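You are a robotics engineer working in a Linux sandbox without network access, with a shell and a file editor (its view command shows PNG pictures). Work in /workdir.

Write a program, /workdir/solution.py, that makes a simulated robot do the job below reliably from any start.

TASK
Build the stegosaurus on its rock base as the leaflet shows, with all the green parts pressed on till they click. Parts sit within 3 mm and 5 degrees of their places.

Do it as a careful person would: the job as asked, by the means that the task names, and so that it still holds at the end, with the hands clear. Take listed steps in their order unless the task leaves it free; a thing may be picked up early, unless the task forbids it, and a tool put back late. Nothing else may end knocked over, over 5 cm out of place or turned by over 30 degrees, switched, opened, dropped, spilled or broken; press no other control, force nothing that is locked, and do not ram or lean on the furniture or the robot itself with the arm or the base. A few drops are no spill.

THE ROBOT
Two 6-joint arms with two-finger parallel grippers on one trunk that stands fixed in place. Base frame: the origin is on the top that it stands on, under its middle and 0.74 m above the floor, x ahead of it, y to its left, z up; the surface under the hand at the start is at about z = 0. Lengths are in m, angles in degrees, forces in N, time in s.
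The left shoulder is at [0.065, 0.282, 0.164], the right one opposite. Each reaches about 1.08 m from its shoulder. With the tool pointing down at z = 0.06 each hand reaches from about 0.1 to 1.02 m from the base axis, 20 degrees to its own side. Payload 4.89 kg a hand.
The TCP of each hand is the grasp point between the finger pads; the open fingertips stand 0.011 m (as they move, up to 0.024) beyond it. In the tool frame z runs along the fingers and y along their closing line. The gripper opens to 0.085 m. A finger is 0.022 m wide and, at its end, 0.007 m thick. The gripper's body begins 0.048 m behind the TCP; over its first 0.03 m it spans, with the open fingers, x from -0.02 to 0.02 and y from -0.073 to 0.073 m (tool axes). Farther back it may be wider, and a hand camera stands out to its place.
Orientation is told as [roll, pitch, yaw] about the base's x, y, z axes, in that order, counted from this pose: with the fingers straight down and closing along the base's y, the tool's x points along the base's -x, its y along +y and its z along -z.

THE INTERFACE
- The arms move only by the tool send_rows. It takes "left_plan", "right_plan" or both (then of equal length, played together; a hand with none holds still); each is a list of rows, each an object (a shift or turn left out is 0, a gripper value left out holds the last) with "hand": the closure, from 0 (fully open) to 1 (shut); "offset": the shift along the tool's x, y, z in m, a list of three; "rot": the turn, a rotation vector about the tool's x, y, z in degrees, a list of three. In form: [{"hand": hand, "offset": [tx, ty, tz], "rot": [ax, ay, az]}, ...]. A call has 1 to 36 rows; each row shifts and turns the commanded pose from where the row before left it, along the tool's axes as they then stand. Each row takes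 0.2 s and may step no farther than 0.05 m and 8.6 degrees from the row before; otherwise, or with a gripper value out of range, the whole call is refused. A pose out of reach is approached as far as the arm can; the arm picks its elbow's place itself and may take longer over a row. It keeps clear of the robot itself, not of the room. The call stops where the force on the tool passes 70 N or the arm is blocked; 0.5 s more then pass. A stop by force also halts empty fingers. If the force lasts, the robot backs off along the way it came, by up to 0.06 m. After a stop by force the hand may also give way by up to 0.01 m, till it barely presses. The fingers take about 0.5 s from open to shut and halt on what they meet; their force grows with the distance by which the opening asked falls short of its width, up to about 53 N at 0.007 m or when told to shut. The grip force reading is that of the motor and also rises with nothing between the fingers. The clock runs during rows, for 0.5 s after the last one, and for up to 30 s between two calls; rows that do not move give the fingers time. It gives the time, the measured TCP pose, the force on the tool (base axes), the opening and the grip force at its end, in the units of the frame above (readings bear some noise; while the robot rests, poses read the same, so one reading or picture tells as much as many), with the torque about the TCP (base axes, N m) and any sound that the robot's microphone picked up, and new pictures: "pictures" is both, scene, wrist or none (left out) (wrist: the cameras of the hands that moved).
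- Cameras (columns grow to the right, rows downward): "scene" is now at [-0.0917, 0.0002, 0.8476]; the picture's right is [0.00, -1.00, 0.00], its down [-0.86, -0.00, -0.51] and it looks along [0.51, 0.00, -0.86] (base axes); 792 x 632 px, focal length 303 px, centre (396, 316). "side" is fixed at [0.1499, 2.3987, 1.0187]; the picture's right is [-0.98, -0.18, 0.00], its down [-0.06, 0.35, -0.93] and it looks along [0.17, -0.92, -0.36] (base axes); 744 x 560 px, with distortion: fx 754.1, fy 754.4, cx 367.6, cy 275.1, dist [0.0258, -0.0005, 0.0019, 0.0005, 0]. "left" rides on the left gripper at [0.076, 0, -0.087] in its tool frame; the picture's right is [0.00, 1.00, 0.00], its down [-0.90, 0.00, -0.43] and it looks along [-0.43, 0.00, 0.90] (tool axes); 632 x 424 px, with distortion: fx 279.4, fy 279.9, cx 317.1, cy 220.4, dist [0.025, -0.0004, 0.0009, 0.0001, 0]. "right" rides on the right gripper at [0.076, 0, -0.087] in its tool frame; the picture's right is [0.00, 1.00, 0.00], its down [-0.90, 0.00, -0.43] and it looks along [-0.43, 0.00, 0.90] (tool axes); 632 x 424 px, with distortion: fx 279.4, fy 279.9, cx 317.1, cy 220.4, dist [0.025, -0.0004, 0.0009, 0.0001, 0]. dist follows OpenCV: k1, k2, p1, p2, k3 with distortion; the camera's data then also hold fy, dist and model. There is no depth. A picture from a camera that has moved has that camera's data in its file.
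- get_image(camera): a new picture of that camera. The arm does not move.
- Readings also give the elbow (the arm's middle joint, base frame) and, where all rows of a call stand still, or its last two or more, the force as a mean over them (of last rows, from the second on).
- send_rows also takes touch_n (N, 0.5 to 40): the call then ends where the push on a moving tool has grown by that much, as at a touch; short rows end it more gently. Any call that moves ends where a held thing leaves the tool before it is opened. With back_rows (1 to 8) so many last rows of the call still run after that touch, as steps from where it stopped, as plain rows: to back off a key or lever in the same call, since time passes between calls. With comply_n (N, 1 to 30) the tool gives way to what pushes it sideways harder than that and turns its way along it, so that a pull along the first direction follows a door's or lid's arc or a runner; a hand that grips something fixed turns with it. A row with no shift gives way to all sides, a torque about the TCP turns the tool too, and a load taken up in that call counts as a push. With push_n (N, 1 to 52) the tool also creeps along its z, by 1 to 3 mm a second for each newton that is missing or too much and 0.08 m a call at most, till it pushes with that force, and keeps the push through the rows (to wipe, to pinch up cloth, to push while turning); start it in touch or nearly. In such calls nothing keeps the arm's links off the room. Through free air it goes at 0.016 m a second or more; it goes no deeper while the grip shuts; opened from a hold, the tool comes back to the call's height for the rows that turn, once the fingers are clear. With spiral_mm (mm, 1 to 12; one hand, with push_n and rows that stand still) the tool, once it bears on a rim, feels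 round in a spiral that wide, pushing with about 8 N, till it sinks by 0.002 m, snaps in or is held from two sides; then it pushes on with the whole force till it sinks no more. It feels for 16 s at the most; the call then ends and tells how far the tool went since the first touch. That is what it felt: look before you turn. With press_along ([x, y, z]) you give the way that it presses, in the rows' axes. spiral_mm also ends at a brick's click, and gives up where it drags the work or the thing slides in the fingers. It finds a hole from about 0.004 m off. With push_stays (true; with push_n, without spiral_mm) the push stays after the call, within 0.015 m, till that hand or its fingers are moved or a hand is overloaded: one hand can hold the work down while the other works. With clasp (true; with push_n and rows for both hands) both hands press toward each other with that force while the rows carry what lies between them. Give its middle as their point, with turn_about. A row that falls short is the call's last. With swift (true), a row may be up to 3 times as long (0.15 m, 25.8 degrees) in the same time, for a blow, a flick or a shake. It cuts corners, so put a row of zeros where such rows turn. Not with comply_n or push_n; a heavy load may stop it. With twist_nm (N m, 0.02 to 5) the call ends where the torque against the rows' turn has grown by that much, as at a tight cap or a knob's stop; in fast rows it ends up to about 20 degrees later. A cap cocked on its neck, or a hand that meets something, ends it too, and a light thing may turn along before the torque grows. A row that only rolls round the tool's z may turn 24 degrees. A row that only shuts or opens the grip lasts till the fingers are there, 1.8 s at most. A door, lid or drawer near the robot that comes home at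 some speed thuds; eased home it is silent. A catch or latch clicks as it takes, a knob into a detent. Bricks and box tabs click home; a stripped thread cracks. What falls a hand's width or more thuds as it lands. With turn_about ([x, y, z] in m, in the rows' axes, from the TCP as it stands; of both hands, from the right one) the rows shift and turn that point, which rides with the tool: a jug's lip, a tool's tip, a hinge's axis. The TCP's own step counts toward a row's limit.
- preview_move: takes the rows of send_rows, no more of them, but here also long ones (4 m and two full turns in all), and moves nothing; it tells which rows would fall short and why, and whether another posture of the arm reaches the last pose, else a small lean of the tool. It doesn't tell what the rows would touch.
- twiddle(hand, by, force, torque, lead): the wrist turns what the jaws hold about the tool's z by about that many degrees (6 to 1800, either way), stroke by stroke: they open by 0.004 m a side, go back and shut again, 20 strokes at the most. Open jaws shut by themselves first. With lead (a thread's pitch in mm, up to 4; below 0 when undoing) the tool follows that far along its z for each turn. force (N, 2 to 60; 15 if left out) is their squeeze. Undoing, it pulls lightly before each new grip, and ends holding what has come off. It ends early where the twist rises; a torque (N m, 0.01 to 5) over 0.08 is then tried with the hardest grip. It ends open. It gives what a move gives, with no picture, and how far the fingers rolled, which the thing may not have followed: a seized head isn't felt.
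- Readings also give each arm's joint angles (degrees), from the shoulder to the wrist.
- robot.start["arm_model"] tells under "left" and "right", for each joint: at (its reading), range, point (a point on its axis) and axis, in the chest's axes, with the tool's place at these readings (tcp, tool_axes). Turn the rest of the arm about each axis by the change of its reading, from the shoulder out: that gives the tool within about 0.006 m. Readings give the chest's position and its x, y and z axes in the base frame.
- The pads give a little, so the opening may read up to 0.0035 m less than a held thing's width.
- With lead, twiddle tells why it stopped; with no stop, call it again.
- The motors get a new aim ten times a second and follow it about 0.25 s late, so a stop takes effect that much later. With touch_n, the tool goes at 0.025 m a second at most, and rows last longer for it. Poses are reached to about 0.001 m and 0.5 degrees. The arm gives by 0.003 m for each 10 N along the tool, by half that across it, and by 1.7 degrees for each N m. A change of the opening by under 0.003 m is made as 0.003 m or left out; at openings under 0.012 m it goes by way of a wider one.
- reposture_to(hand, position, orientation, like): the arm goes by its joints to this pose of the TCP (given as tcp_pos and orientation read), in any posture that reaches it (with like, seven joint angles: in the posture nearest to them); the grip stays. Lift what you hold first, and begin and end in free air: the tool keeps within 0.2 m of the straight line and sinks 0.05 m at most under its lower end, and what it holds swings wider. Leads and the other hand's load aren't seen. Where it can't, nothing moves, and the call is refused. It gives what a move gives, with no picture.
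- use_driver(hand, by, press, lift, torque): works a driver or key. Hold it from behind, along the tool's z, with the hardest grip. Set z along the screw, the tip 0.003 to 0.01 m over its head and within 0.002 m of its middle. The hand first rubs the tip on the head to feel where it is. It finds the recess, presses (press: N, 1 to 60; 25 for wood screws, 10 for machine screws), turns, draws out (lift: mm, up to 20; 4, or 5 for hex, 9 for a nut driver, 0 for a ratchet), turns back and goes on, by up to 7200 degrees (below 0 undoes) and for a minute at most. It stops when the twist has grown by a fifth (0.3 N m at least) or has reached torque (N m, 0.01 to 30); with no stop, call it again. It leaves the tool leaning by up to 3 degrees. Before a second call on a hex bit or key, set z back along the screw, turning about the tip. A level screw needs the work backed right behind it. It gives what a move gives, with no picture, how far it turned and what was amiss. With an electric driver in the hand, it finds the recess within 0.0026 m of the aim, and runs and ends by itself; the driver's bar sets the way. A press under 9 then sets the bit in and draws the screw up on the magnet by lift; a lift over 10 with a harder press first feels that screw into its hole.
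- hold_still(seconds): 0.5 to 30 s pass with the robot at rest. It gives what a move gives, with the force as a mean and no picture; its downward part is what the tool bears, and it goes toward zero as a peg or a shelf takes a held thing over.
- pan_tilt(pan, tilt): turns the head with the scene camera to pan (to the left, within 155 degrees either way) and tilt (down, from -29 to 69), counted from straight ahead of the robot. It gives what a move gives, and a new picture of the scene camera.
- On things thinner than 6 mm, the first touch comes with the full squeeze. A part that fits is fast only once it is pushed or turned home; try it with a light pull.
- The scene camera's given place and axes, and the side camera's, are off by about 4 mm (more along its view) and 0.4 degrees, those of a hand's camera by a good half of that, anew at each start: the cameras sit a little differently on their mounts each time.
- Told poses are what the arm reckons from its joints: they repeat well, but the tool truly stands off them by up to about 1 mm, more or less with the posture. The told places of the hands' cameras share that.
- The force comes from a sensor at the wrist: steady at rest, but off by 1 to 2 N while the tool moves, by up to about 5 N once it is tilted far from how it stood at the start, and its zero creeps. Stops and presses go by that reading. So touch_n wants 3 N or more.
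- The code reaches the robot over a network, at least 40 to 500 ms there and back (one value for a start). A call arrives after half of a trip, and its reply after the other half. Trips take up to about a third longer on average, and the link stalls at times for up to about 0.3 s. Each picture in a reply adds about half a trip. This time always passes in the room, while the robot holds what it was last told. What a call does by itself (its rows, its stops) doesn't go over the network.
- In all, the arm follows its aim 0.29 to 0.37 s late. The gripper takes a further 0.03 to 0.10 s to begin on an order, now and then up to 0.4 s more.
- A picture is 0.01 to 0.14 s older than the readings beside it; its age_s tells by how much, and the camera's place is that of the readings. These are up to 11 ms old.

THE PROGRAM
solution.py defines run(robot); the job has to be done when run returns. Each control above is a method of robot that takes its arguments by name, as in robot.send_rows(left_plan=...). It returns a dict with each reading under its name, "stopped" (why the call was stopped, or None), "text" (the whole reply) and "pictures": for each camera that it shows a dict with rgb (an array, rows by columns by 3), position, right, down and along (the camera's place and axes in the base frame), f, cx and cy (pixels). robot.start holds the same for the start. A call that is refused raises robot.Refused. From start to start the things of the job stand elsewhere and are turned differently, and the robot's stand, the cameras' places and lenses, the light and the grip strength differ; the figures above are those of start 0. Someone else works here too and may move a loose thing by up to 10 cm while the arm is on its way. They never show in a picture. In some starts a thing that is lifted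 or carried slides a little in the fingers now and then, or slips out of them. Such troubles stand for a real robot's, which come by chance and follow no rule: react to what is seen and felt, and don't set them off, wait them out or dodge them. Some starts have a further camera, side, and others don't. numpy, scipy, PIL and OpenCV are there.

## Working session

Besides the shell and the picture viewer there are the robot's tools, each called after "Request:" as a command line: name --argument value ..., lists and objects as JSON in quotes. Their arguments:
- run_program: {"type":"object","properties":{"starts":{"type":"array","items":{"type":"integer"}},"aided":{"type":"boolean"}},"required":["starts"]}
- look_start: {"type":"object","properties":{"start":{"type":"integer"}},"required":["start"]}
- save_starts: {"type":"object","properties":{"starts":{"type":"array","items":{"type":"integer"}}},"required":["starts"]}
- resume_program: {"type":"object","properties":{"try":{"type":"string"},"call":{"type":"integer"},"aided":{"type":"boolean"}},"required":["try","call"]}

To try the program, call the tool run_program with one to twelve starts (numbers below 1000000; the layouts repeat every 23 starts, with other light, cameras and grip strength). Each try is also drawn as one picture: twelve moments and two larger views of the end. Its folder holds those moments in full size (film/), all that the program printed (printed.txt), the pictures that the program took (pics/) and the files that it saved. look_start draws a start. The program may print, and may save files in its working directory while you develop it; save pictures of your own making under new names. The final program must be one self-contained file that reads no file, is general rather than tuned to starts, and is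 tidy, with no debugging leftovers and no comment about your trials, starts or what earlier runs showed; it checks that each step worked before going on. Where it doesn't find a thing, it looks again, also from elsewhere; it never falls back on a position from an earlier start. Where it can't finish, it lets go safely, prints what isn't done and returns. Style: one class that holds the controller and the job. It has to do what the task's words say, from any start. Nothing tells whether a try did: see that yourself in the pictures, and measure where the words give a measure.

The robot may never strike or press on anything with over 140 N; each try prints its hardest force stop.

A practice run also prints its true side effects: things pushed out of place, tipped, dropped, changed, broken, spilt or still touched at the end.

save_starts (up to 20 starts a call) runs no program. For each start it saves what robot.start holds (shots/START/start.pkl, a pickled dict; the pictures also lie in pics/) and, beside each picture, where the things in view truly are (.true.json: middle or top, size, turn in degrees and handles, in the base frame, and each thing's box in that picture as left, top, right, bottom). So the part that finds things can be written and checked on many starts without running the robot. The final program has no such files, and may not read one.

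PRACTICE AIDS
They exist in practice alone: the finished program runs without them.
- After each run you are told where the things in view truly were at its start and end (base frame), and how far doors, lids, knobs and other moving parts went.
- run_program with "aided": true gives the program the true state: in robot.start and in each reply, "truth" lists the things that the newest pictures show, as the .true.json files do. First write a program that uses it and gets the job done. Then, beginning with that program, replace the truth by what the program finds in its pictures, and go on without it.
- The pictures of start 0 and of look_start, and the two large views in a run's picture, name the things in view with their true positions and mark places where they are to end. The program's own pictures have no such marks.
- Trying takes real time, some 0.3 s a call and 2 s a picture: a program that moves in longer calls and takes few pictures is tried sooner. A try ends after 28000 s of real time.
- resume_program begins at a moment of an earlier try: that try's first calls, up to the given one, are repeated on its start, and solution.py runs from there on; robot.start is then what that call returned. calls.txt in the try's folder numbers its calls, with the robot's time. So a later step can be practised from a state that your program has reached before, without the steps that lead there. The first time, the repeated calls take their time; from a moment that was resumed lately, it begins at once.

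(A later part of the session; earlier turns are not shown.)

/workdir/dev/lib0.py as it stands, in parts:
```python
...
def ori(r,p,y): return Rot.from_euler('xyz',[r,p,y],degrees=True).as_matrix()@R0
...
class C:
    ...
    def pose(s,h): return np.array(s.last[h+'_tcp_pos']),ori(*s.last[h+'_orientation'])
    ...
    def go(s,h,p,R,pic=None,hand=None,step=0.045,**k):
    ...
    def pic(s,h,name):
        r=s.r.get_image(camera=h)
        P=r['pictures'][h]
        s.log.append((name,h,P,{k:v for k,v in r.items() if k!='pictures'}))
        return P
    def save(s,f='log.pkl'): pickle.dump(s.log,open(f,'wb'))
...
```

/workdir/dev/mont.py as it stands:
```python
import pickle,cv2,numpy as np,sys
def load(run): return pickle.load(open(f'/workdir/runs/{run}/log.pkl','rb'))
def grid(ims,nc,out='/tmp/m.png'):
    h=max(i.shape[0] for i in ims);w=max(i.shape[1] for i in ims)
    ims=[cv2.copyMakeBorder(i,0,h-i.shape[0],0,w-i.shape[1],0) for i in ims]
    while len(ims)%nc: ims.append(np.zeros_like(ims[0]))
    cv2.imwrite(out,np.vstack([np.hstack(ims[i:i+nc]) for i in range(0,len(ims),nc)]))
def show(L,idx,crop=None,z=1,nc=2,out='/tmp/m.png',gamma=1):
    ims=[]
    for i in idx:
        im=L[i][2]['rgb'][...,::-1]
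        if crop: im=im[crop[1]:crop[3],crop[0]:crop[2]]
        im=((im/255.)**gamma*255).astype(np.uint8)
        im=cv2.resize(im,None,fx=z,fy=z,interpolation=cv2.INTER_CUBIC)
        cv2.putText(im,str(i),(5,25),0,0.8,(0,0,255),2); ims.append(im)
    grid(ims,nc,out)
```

View /tmp/m.png

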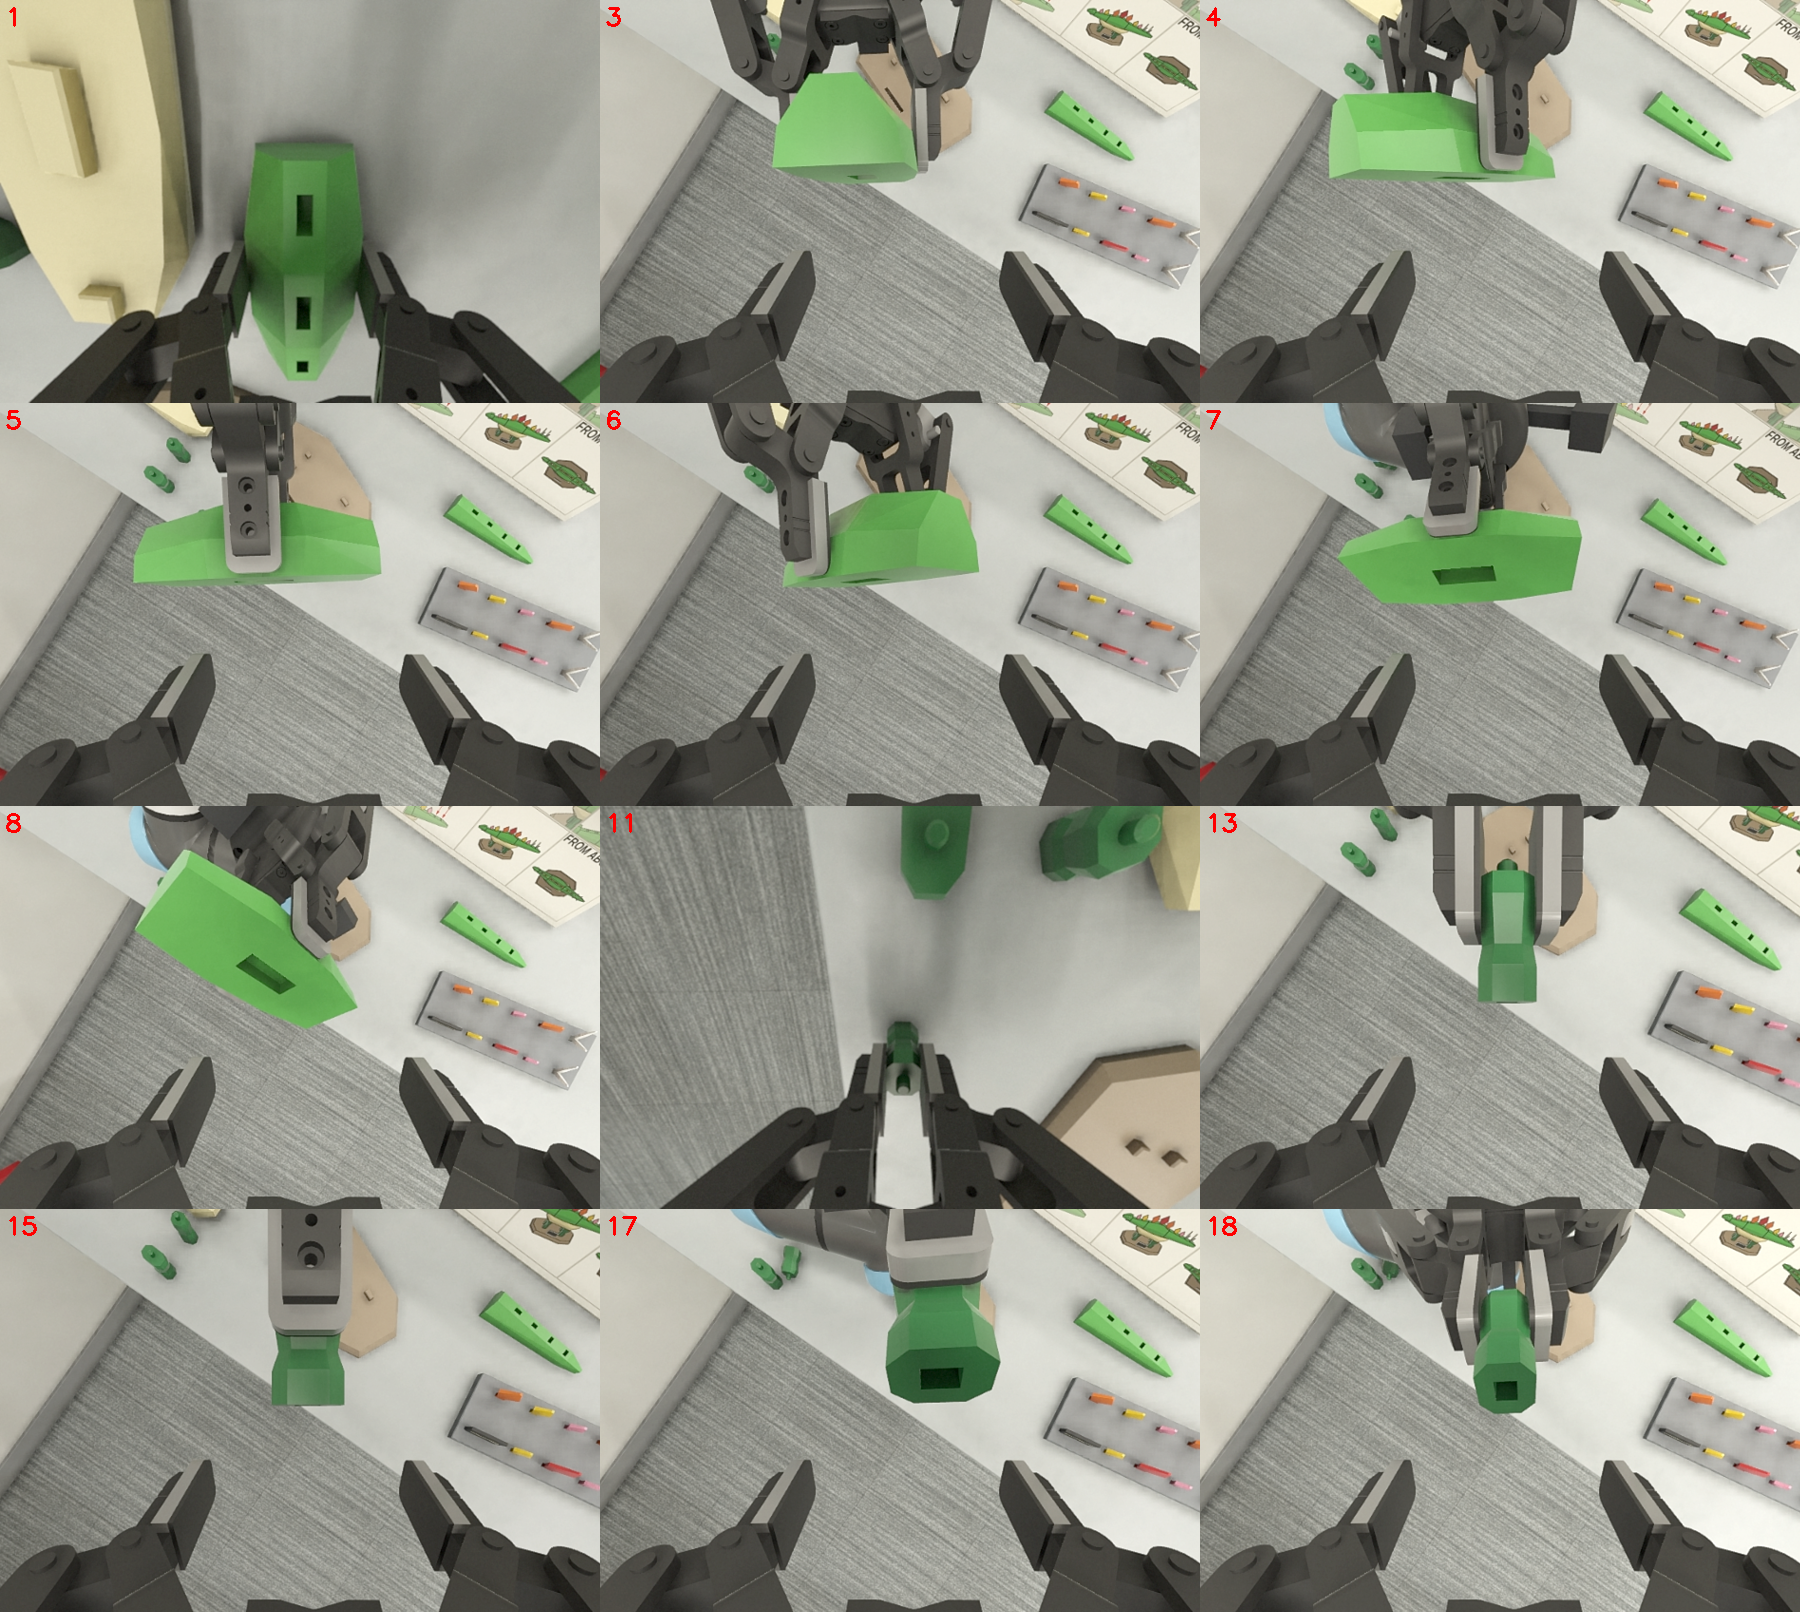

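```bash
cd /workdir
cat > dev/show.py <<'E'
import warnings; warnings.simplefilter('ignore')
def ext(w): return np.interp(w,[0,.008,.017,.034,.042,.051,.068,.085],[.024,.0243,.0241,.0233,.022,.0207,.0168,.0108])
def Rz(a): return Rot.from_euler('z',a,degrees=True).as_matrix()
def run(robot):
    c=C(robot); import builtins,sys
    out=open('moves.txt','w'); real=sys.stdout; sys.stdout=out
    def say(h): print('   ',c.last[h+'_opening'],c.last[h+'_grasp_force'],c.last[h+'_wrist_force'],[l for l in c.last['text'].split('\n') if 'sound' in l or 'hear' in l],file=real)
    def grip(h,v): c.last=robot.send_rows(**{h+'_plan':[{'hand':v}]})
    def show(h,name,x,y,yaw,w,tip,dist,deep,under=True):
        o='left' if h=='right' else 'right'; sg=1 if h=='right' else -1
        print(name,file=real)
        c.go(o,[0.45,0.4*sg,0.42],ori(0,0,0))
        c.go(h,[0.5,-0.3*sg,0.3],ori(0,0,0)); c.go(h,[0.5,-0.3*sg,0.2],ori(0,0,yaw),hand=1-min(w+0.018,0.085)/0.085);c.go(h,[x,y,0.12],ori(0,0,yaw))
        c.pic(h,name+'_pre')
        z=tip+ext(w)
        c.go(h,[x,y,z+0.03],ori(0,0,yaw)); c.go(h,[x,y,z],ori(0,0,yaw),step=0.01); grip(h,1); say(h); c.pic(h,name+'_held0')
        c.go(h,[x,y,z+0.03],ori(0,0,yaw),step=0.01)
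        c.go(h,[x,y,0.12],ori(0,0,yaw));c.go(h,[0.5,-0.3*sg,0.3],ori(0,0,yaw));c.pic(h,name+'_held1')
        P=np.array([0.52,0.1*sg,0.4])
        c.go(h,[0.52,-0.1*sg,0.4],ori(0,0,0))
        def obs(R,tilt):
            t=P+R[:,2]*deep
            Ro=ori(0,25+tilt,65*sg)
            d=Ro@np.array([-0.22,0,0.975])
            cam=t-dist*d
            c.go(o,cam-Ro@np.array([0.076,0,-0.087]),Ro,pic=name)
        Rh=ori(0,-90,65*sg)
        c.go(h,P,Rh)
        for roll in (0,45,90,135):
            R=Rh@Rz(roll*sg); c.go(h,P,R)
            if roll==0: obs(R,0)
            else: c.pic(o,name)
        if under:
            p,Ro=c.pose(o); c.go(o,p+[0.03,0.07*sg,0.03],Ro)
            for roll in (90,0):
                R=ori(0,-110,65*sg)@Rz(roll*sg); c.go(h,P,R); 
                if roll==90: obs(R,40)
                else: c.pic(o,name)
        p,Ro=c.pose(o); c.go(o,p+[0.0,0.1*sg,0.03],Ro)
        c.go(o,[0.45,0.4*sg,0.42],ori(0,0,0))
        c.go(h,[0.52,-0.1*sg,0.4],ori(0,0,0))
        c.go(h,[0.5,-0.3*sg,0.2],ori(0,0,yaw));c.pic(h,name+'_held2'); c.go(h,[x,y,0.12],ori(0,0,yaw)); c.go(h,[x,y,z+0.02],ori(0,0,yaw)); c.go(h,[x,y,z+0.015],ori(0,0,yaw)); c.go(h,[x,y,z],ori(0,0,yaw),step=0.004,touch_n=5); say(h)
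        grip(h,1-min(w+0.018,0.085)/0.085); c.go(h,[x,y,0.12],ori(0,0,yaw));c.go(h,[0.5,-0.3*sg,0.3],ori(0,0,yaw),hand=0)
        c.save()
    show('right','thick',0.51,-0.467,90,0.02,0.02,0.085,0.03)
    show('right','head',0.3125,-0.442,98,0.026,0.002,0.085,0.015)
    show('right','neck',0.256,-0.232,86,0.033,0.002,0.125,0.015)
    show('left','tail',0.423,0.16,88,0.033,0.002,0.16,0.015)
    show('left','red',0.563,0.315,100,0.005,0.036,0.085,0.035,False)
    show('left','orange',0.521,0.206,100,0.005,0.033,0.085,0.035,False)
    show('left','yellow',0.512,0.256,100,0.005,0.028,0.085,0.03,False)
    show('left','pink',0.504,0.305,100,0.005,0.025,0.085,0.03,False)
    show('left','spike',0.487,0.404,10,0.005,0.02,0.085,0.025,False)
    show('left','plaque',0.58,0.216,100,0.005,0.021,0.085,0.03,False)
    c.go('right',[0.5,-0.3,0.2],ori(0,0,0)); c.pic('right','x')
    t=[t for t in c.log[-1][3]['truth'] if t['name']=='model belly'][0]
    show('right','belly',t['centre'][0],t['centre'][1],t['yaw'],0.058,0.006,0.16,0.01)
    sys.stdout=real; out.close()
E
cat dev/lib0.py dev/show.py > solution.py
```

```text
(no output)
```

Request:
run_program --starts '[0]' --aided true

```text
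start 0: the program ran to its end; ended at 635 s after 428 calls; force stops 0; side effects: none; picture: runs/008_start0/film.png
truly, at the start (base frame, m): rock base middle [0.516, -0.071, 0.011], turned 69.0 degrees; model belly middle [0.529, -0.34, 0.016], turned 89.0 degrees; red back plate middle [0.563, 0.315, 0.03], turned 100.0 degrees; orange back plate middle [0.521, 0.206, 0.026], turned 100.0 degrees; orange back plate middle [0.496, 0.354, 0.026], turned 100.0 degrees; yellow back plate middle [0.572, 0.266, 0.023], turned 100.0 degrees; pink back plate middle [0.504, 0.305, 0.02], turned 100.0 degrees; yellow back plate middle [0.512, 0.256, 0.023], turned 100.0 degrees; pink back plate middle [0.555, 0.364, 0.02], turned 100.0 degrees; tail spike middle [0.487, 0.404, 0.024], turned 100.0 degrees; tail spike middle [0.547, 0.413, 0.024], turned 100.0 degrees; title plaque middle [0.58, 0.216, 0.018], turned 100.0 degrees; thin leg middle [0.652, -0.187, 0.022], turned 89.0 degrees; thin leg middle [0.589, -0.277, 0.022], turned 115.0 degrees; thick leg middle [0.642, -0.277, 0.022], turned 88.0 degrees; thick leg middle [0.51, -0.467, 0.022], turned 90.0 degrees
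truly, at the end (base frame, m): rock base middle [0.516, -0.071, 0.011], turned 69.0 degrees; model belly middle [0.529, -0.339, 0.016], turned 89.0 degrees; red back plate middle [0.563, 0.315, 0.03], turned 100.0 degrees; orange back plate middle [0.521, 0.206, 0.026], turned 100.0 degrees; orange back plate middle [0.496, 0.354, 0.026], turned 100.0 degrees; yellow back plate middle [0.571, 0.266, 0.023], turned 100.0 degrees; yellow back plate middle [0.512, 0.255, 0.023], turned 99.0 degrees; tail spike middle [0.487, 0.403, 0.024], turned 100.0 degrees; tail spike middle [0.547, 0.413, 0.024], turned 100.0 degrees; title plaque middle [0.58, 0.216, 0.018], turned 100.0 degrees; thin leg middle [0.652, -0.187, 0.022], turned 89.0 degrees; thin leg middle [0.589, -0.277, 0.022], turned 115.0 degrees; thick leg middle [0.642, -0.277, 0.022], turned 88.0 degrees; thick leg middle [0.51, -0.466, 0.022], turned 90.0 degrees; model back middle [0.45, -0.283, 0.019], turned 97.0 degrees; model neck middle [0.255, -0.244, 0.014], turned 86.0 degrees
thick
    0.0196 52.3 [0.2, 0.3, 0.6] []
    0.0196 52.7 [0.4, -0.4, -0.3] []
head
    0.024 52.8 [0.4, -0.1, 0.1] []
    0.024 53.1 [0.3, 0.3, 0.0] []
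neck
    0.0325 52.4 [0.2, 0.1, 0.6] []
    0.0325 52.9 [-0.2, -0.3, -0.8] []
tail
    0.0337 52.6 [0.4, -0.6, 0.5] []
    0.0337 52.5 [0.0, -1.0, 1.6] []
red
    0.0044 49.1 [-0.2, -0.6, 0.4] []
    0.0044 49.5 [-0.1, -0.8, 0.7] []
orange
    0.0044 48.9 [0.2, -1.0, 1.6] []
    0.0044 49.2 [0.2, -0.5, 2.2] []
yellow
    0.0044 49.5 [0.6, -0.6, 1.5] []
    0.0044 49.2 [0.7, -0.1, 0.3] []
pink
    0.0044 48.7 [0.5, -0.8, 1.1] []
    0.0044 48.7 [0.2, -0.9, 0.8] []
spike
    0.0053 50.1 [0.3, -0.4, 1.8] []
    0.0048 50.1 [-1.0, -0.6, 4.5] []
plaque
    0.0048 49.4 [-0.6, -0.7, 2.0] []
    0.0048 50.0 [-0.3, -1.2, 2.7] []
belly
    0.0576 52.1 [0.9, -0.4, 0.0] []
    0.058 52.3 [0.3, 0.1, -0.2] []
```

```bash
cd /workdir; grep -A1 STOP runs/008_start0/moves.txt | cut -c1-150 | head -30; python3 - <<'E'
import sys;sys.path.insert(0,'dev')
from mont import *
L=load('008_start0')
print([(i,l[0]) for i,l in enumerate(L) if 'pre' in l[0]])
ix=[i for i,l in enumerate(L) if '_' not in l[0] and l[0]!='x']
show(L,[3,5,7,13,15,17,18,23,25,27,33,35,37,38]+[i for i in ix if L[i][0]=='belly'][2::2],(116,0,516,280),1.15,4,gamma=0.7)
show(L,[i for i in ix if L[i][0] in('red','orange','yellow','pink','spike','plaque')][2::4],(196,30,436,250),2,3,'/tmp/a.png',gamma=0.7)
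E
```

```text
STOP stopped in row 4 (right hand): the force on the tool changed by as much as was asked; the commanded pose now lies on the row's line, as far along
right [ 0.256  -0.232   0.0253] [ 0.  0. 86.] -> [0.2559, -0.2318, 0.0254] [0.0, 0.1, 86.0] [14.4, -14.4, 0.0, 156.2, 141.8, 90.0, -71.6] 188.4
--
STOP stopped in row 4 (left hand): the force on the tool changed by as much as was asked; the commanded pose now lies on the row's line, as far along 
left [0.512  0.256  0.0522] [  0.   0. 100.] -> [0.5119, 0.2557, 0.0582] [0.0, -0.2, 100.2] [3.9, 11.8, 0.0, 123.7, 135.5, 90.2, 104.1] 412.1
--
STOP stopped in row 4 (left hand): the force on the tool changed by as much as was asked; the commanded pose now lies on the row's line, as far along 
left [0.504  0.305  0.0492] [  0.   0. 100.] -> [0.5038, 0.3053, 0.0552] [-0.3, 0.0, 100.0] [-2.5, 9.4, 0.0, 127.6, 137.3, 90.0, 97.5] 464.8
[(0, 'thick_pre'), (10, 'head_pre'), (20, 'neck_pre'), (30, 'tail_pre'), (40, 'red_pre'), (48, 'orange_pre'), (56, 'yellow_pre'), (64, 'pink_pre'), (72, 'spike_pre'), (80, 'plaque_pre'), (89, 'belly_pre')]
```

View /tmp/m.png

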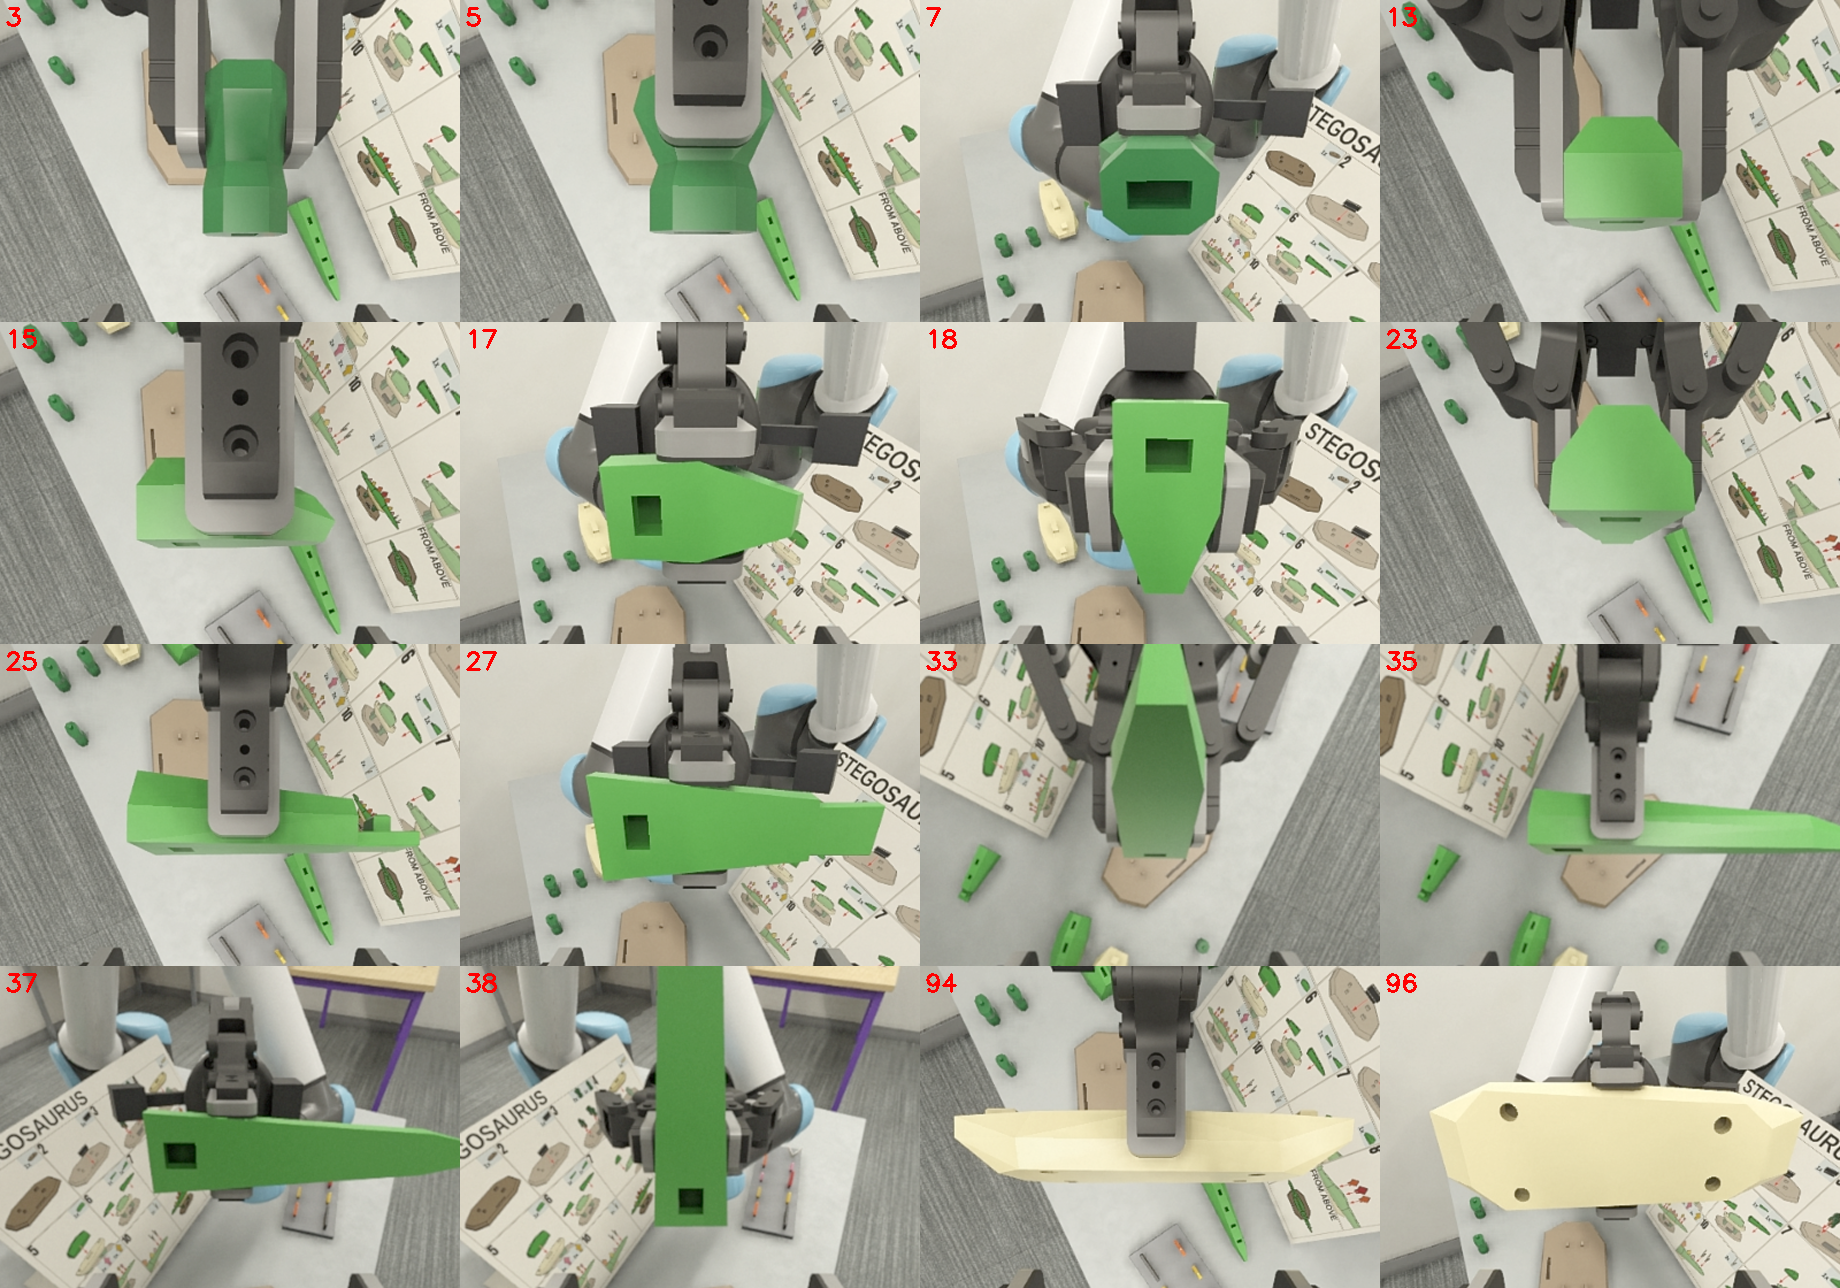

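View /tmp/a.png

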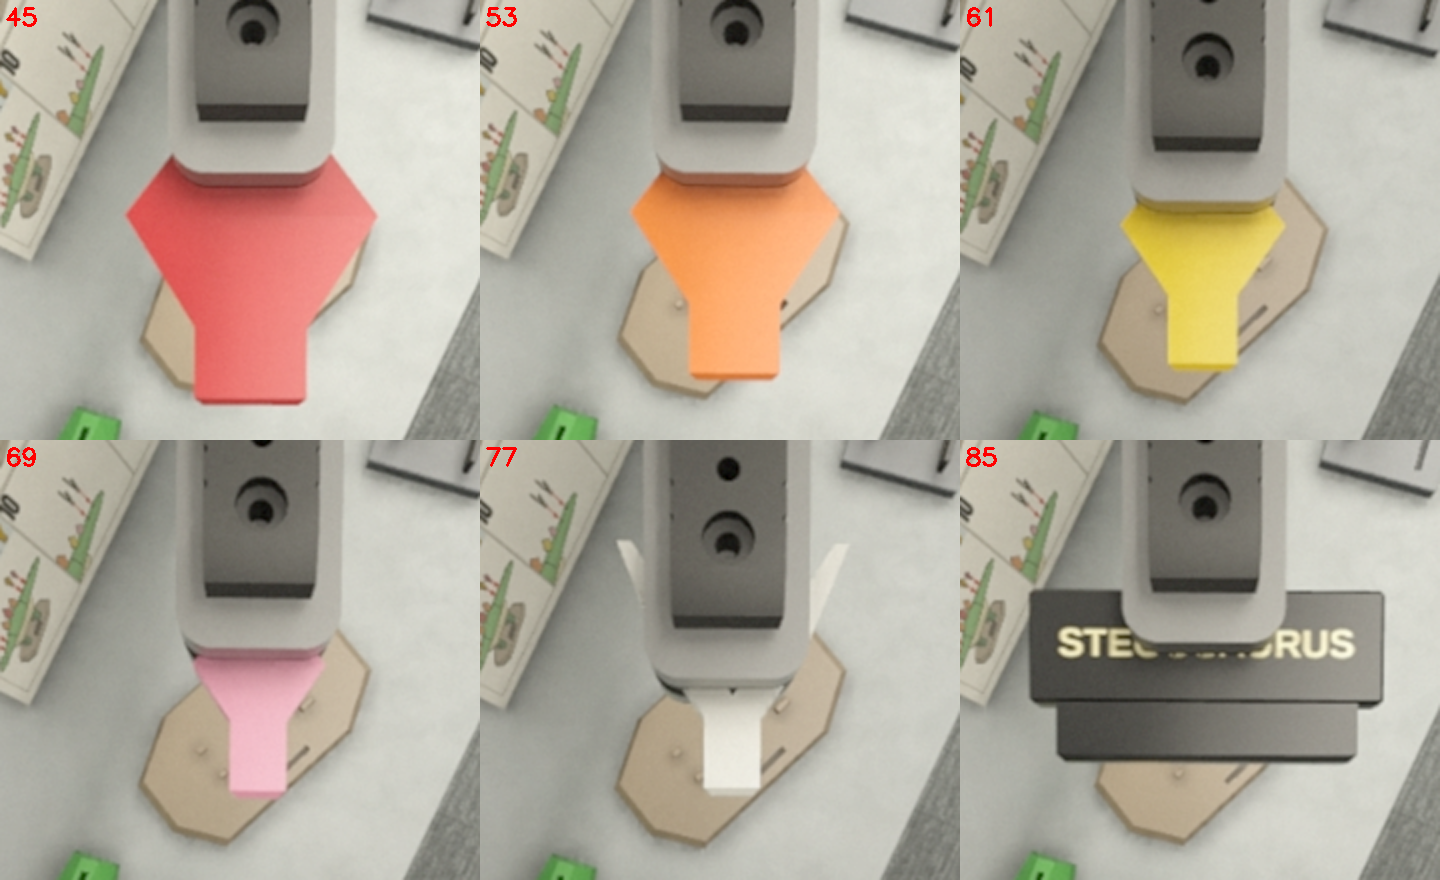

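```bash
cd /workdir
python3 - <<'E'
import sys;sys.path.insert(0,'dev')
from mont import *
np.set_printoptions(suppress=True,precision=1,linewidth=160)
L=load('005_start0')
def bp(P,uv,z):
    K=np.array([[P['f'],0,P['cx']],[0,P['fy'],P['cy']],[0,0,1]])
    n=cv2.undistortPoints(np.array(uv,float).reshape(-1,1,2),K,P['dist']).reshape(-1,2)
    d=n[:,:1]*P['right']+n[:,1:]*P['down']+P['along']
    return P['position']+d*((np.array(z)/1e3-P['position'][2])/d[:,2])[:,None]
def loc(i,off,pts,z,pose):
    X=bp(L[i][2],(np.array(pts)-off)/1.4,z)[:,:2]-pose[:2]; a=np.radians(pose[2])
    print((X@np.array([[np.cos(a),-np.sin(a)],[np.sin(a),np.cos(a)]])*1e3).round(1).tolist())
b=(0.516,-0.071,69)
loc(0,(0,0),[(277,180),(395,168),(610,257),(661,341),(512,457),(250,352),(234,264)],14,b)
loc(0,(0,0),[(367,245),(346,298),(546,304),(516,377),(359,247),(375,243)],21,b)
loc(0,(0,0),[(370,373),(453,406),(449,415),(366,382)],14,b)
b=(0.529,-0.34,89)
loc(1,(885,0),[(1203,273),(1290,255),(1410,244),(1520,248),(1609,270),(1609,346),(1520,368),(1410,373),(1203,345)],24,b)
loc(1,(885,0),[(1226,296),(1245,323),(1372,296),(1444,322),(1565,295),(1599,321)],31,b)
b=(0.45,-0.283,97)
loc(2,(0,594),[(336,911),(368,921),(424,902),(466,910),(521,892),(553,898)],[31,33,37,37,33,31],b)
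b=(0.255,-0.244,86)
loc(5,(885,1188),[(1311,1493),(1330,1505),(1373,1497),(1397,1511),(1243,1486),(1256,1501),(1230,1472),(1230,1510),(1273,1470),(1443,1470),(1437,1546)],[20,20,23,23,12,12,5,5,5,8,8],b)
b=(0.424,0.2,88)
loc(29,(0,594),[(310,890),(335,903),(381,894),(400,906),(450,894),(462,912),(509,897),(521,915),(530,886),(530,925),(587,910),(268,857),(262,930)],[24,24,21,21,19,19,16,16,5,5,5,8,8],b)
b=(0.535,0.31,100)
loc(27,(0,0),[(281,249),(840,154),(872,360),(316,452)],15,b)
for i,(k) in enumerate([]):pass
show(L,[38,10,16,22],(60,20,580,330),1.7,2,gamma=0.8)
E
```

```text
[[-98.9, 29.1], [-47.6, 55.4], [65.6, 52.9], [103.3, 23.8], [56.6, -55.1], [-81.2, -53.6], [-103.8, -16.5]]
[[-45.2, 15.1], [-45.5, -11.7], [43.4, 19.7], [42.7, -17.4], [-48.4, 12.8], [-42.1, 17.3]]
[[-23.0, -42.2], [20.8, -42.5], [20.5, -47.3], [-23.2, -47.0]]
[[-55.5, 15.8], [-18.7, 23.8], [32.3, 28.9], [78.6, 27.6], [115.7, 18.6], [116.1, -13.3], [79.3, -23.1], [32.8, -25.8], [-55.3, -14.7]]
[[-43.9, 6.0], [-36.1, -4.9], [15.6, 6.6], [45.0, -3.7], [93.5, 7.7], [107.1, -2.6]]
[[-44.8, 3.0], [-31.9, -2.5], [-8.3, 2.3], [7.8, -2.8], [30.9, 1.6], [44.0, -2.4]]
[[-9.7, 1.5], [-1.0, -3.2], [17.2, 1.7], [27.9, -3.5], [-41.4, 2.4], [-35.0, -4.0], [-49.6, 8.6], [-48.3, -9.4], [-29.3, 11.1], [50.5, 16.7], [50.3, -18.9]]
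[[-50.0, 2.6], [-38.6, -2.8], [-18.7, 2.1], [-9.8, -3.1], [12.8, 3.3], [18.7, -4.8], [40.7, 3.0], [46.7, -5.2], [52.8, 9.1], [53.6, -10.3], [81.6, -1.7], [-76.2, 18.1], [-77.8, -17.5]]
[[-129.4, 49.9], [133.3, 47.2], [131.8, -48.9], [-130.1, -46.9]]
```

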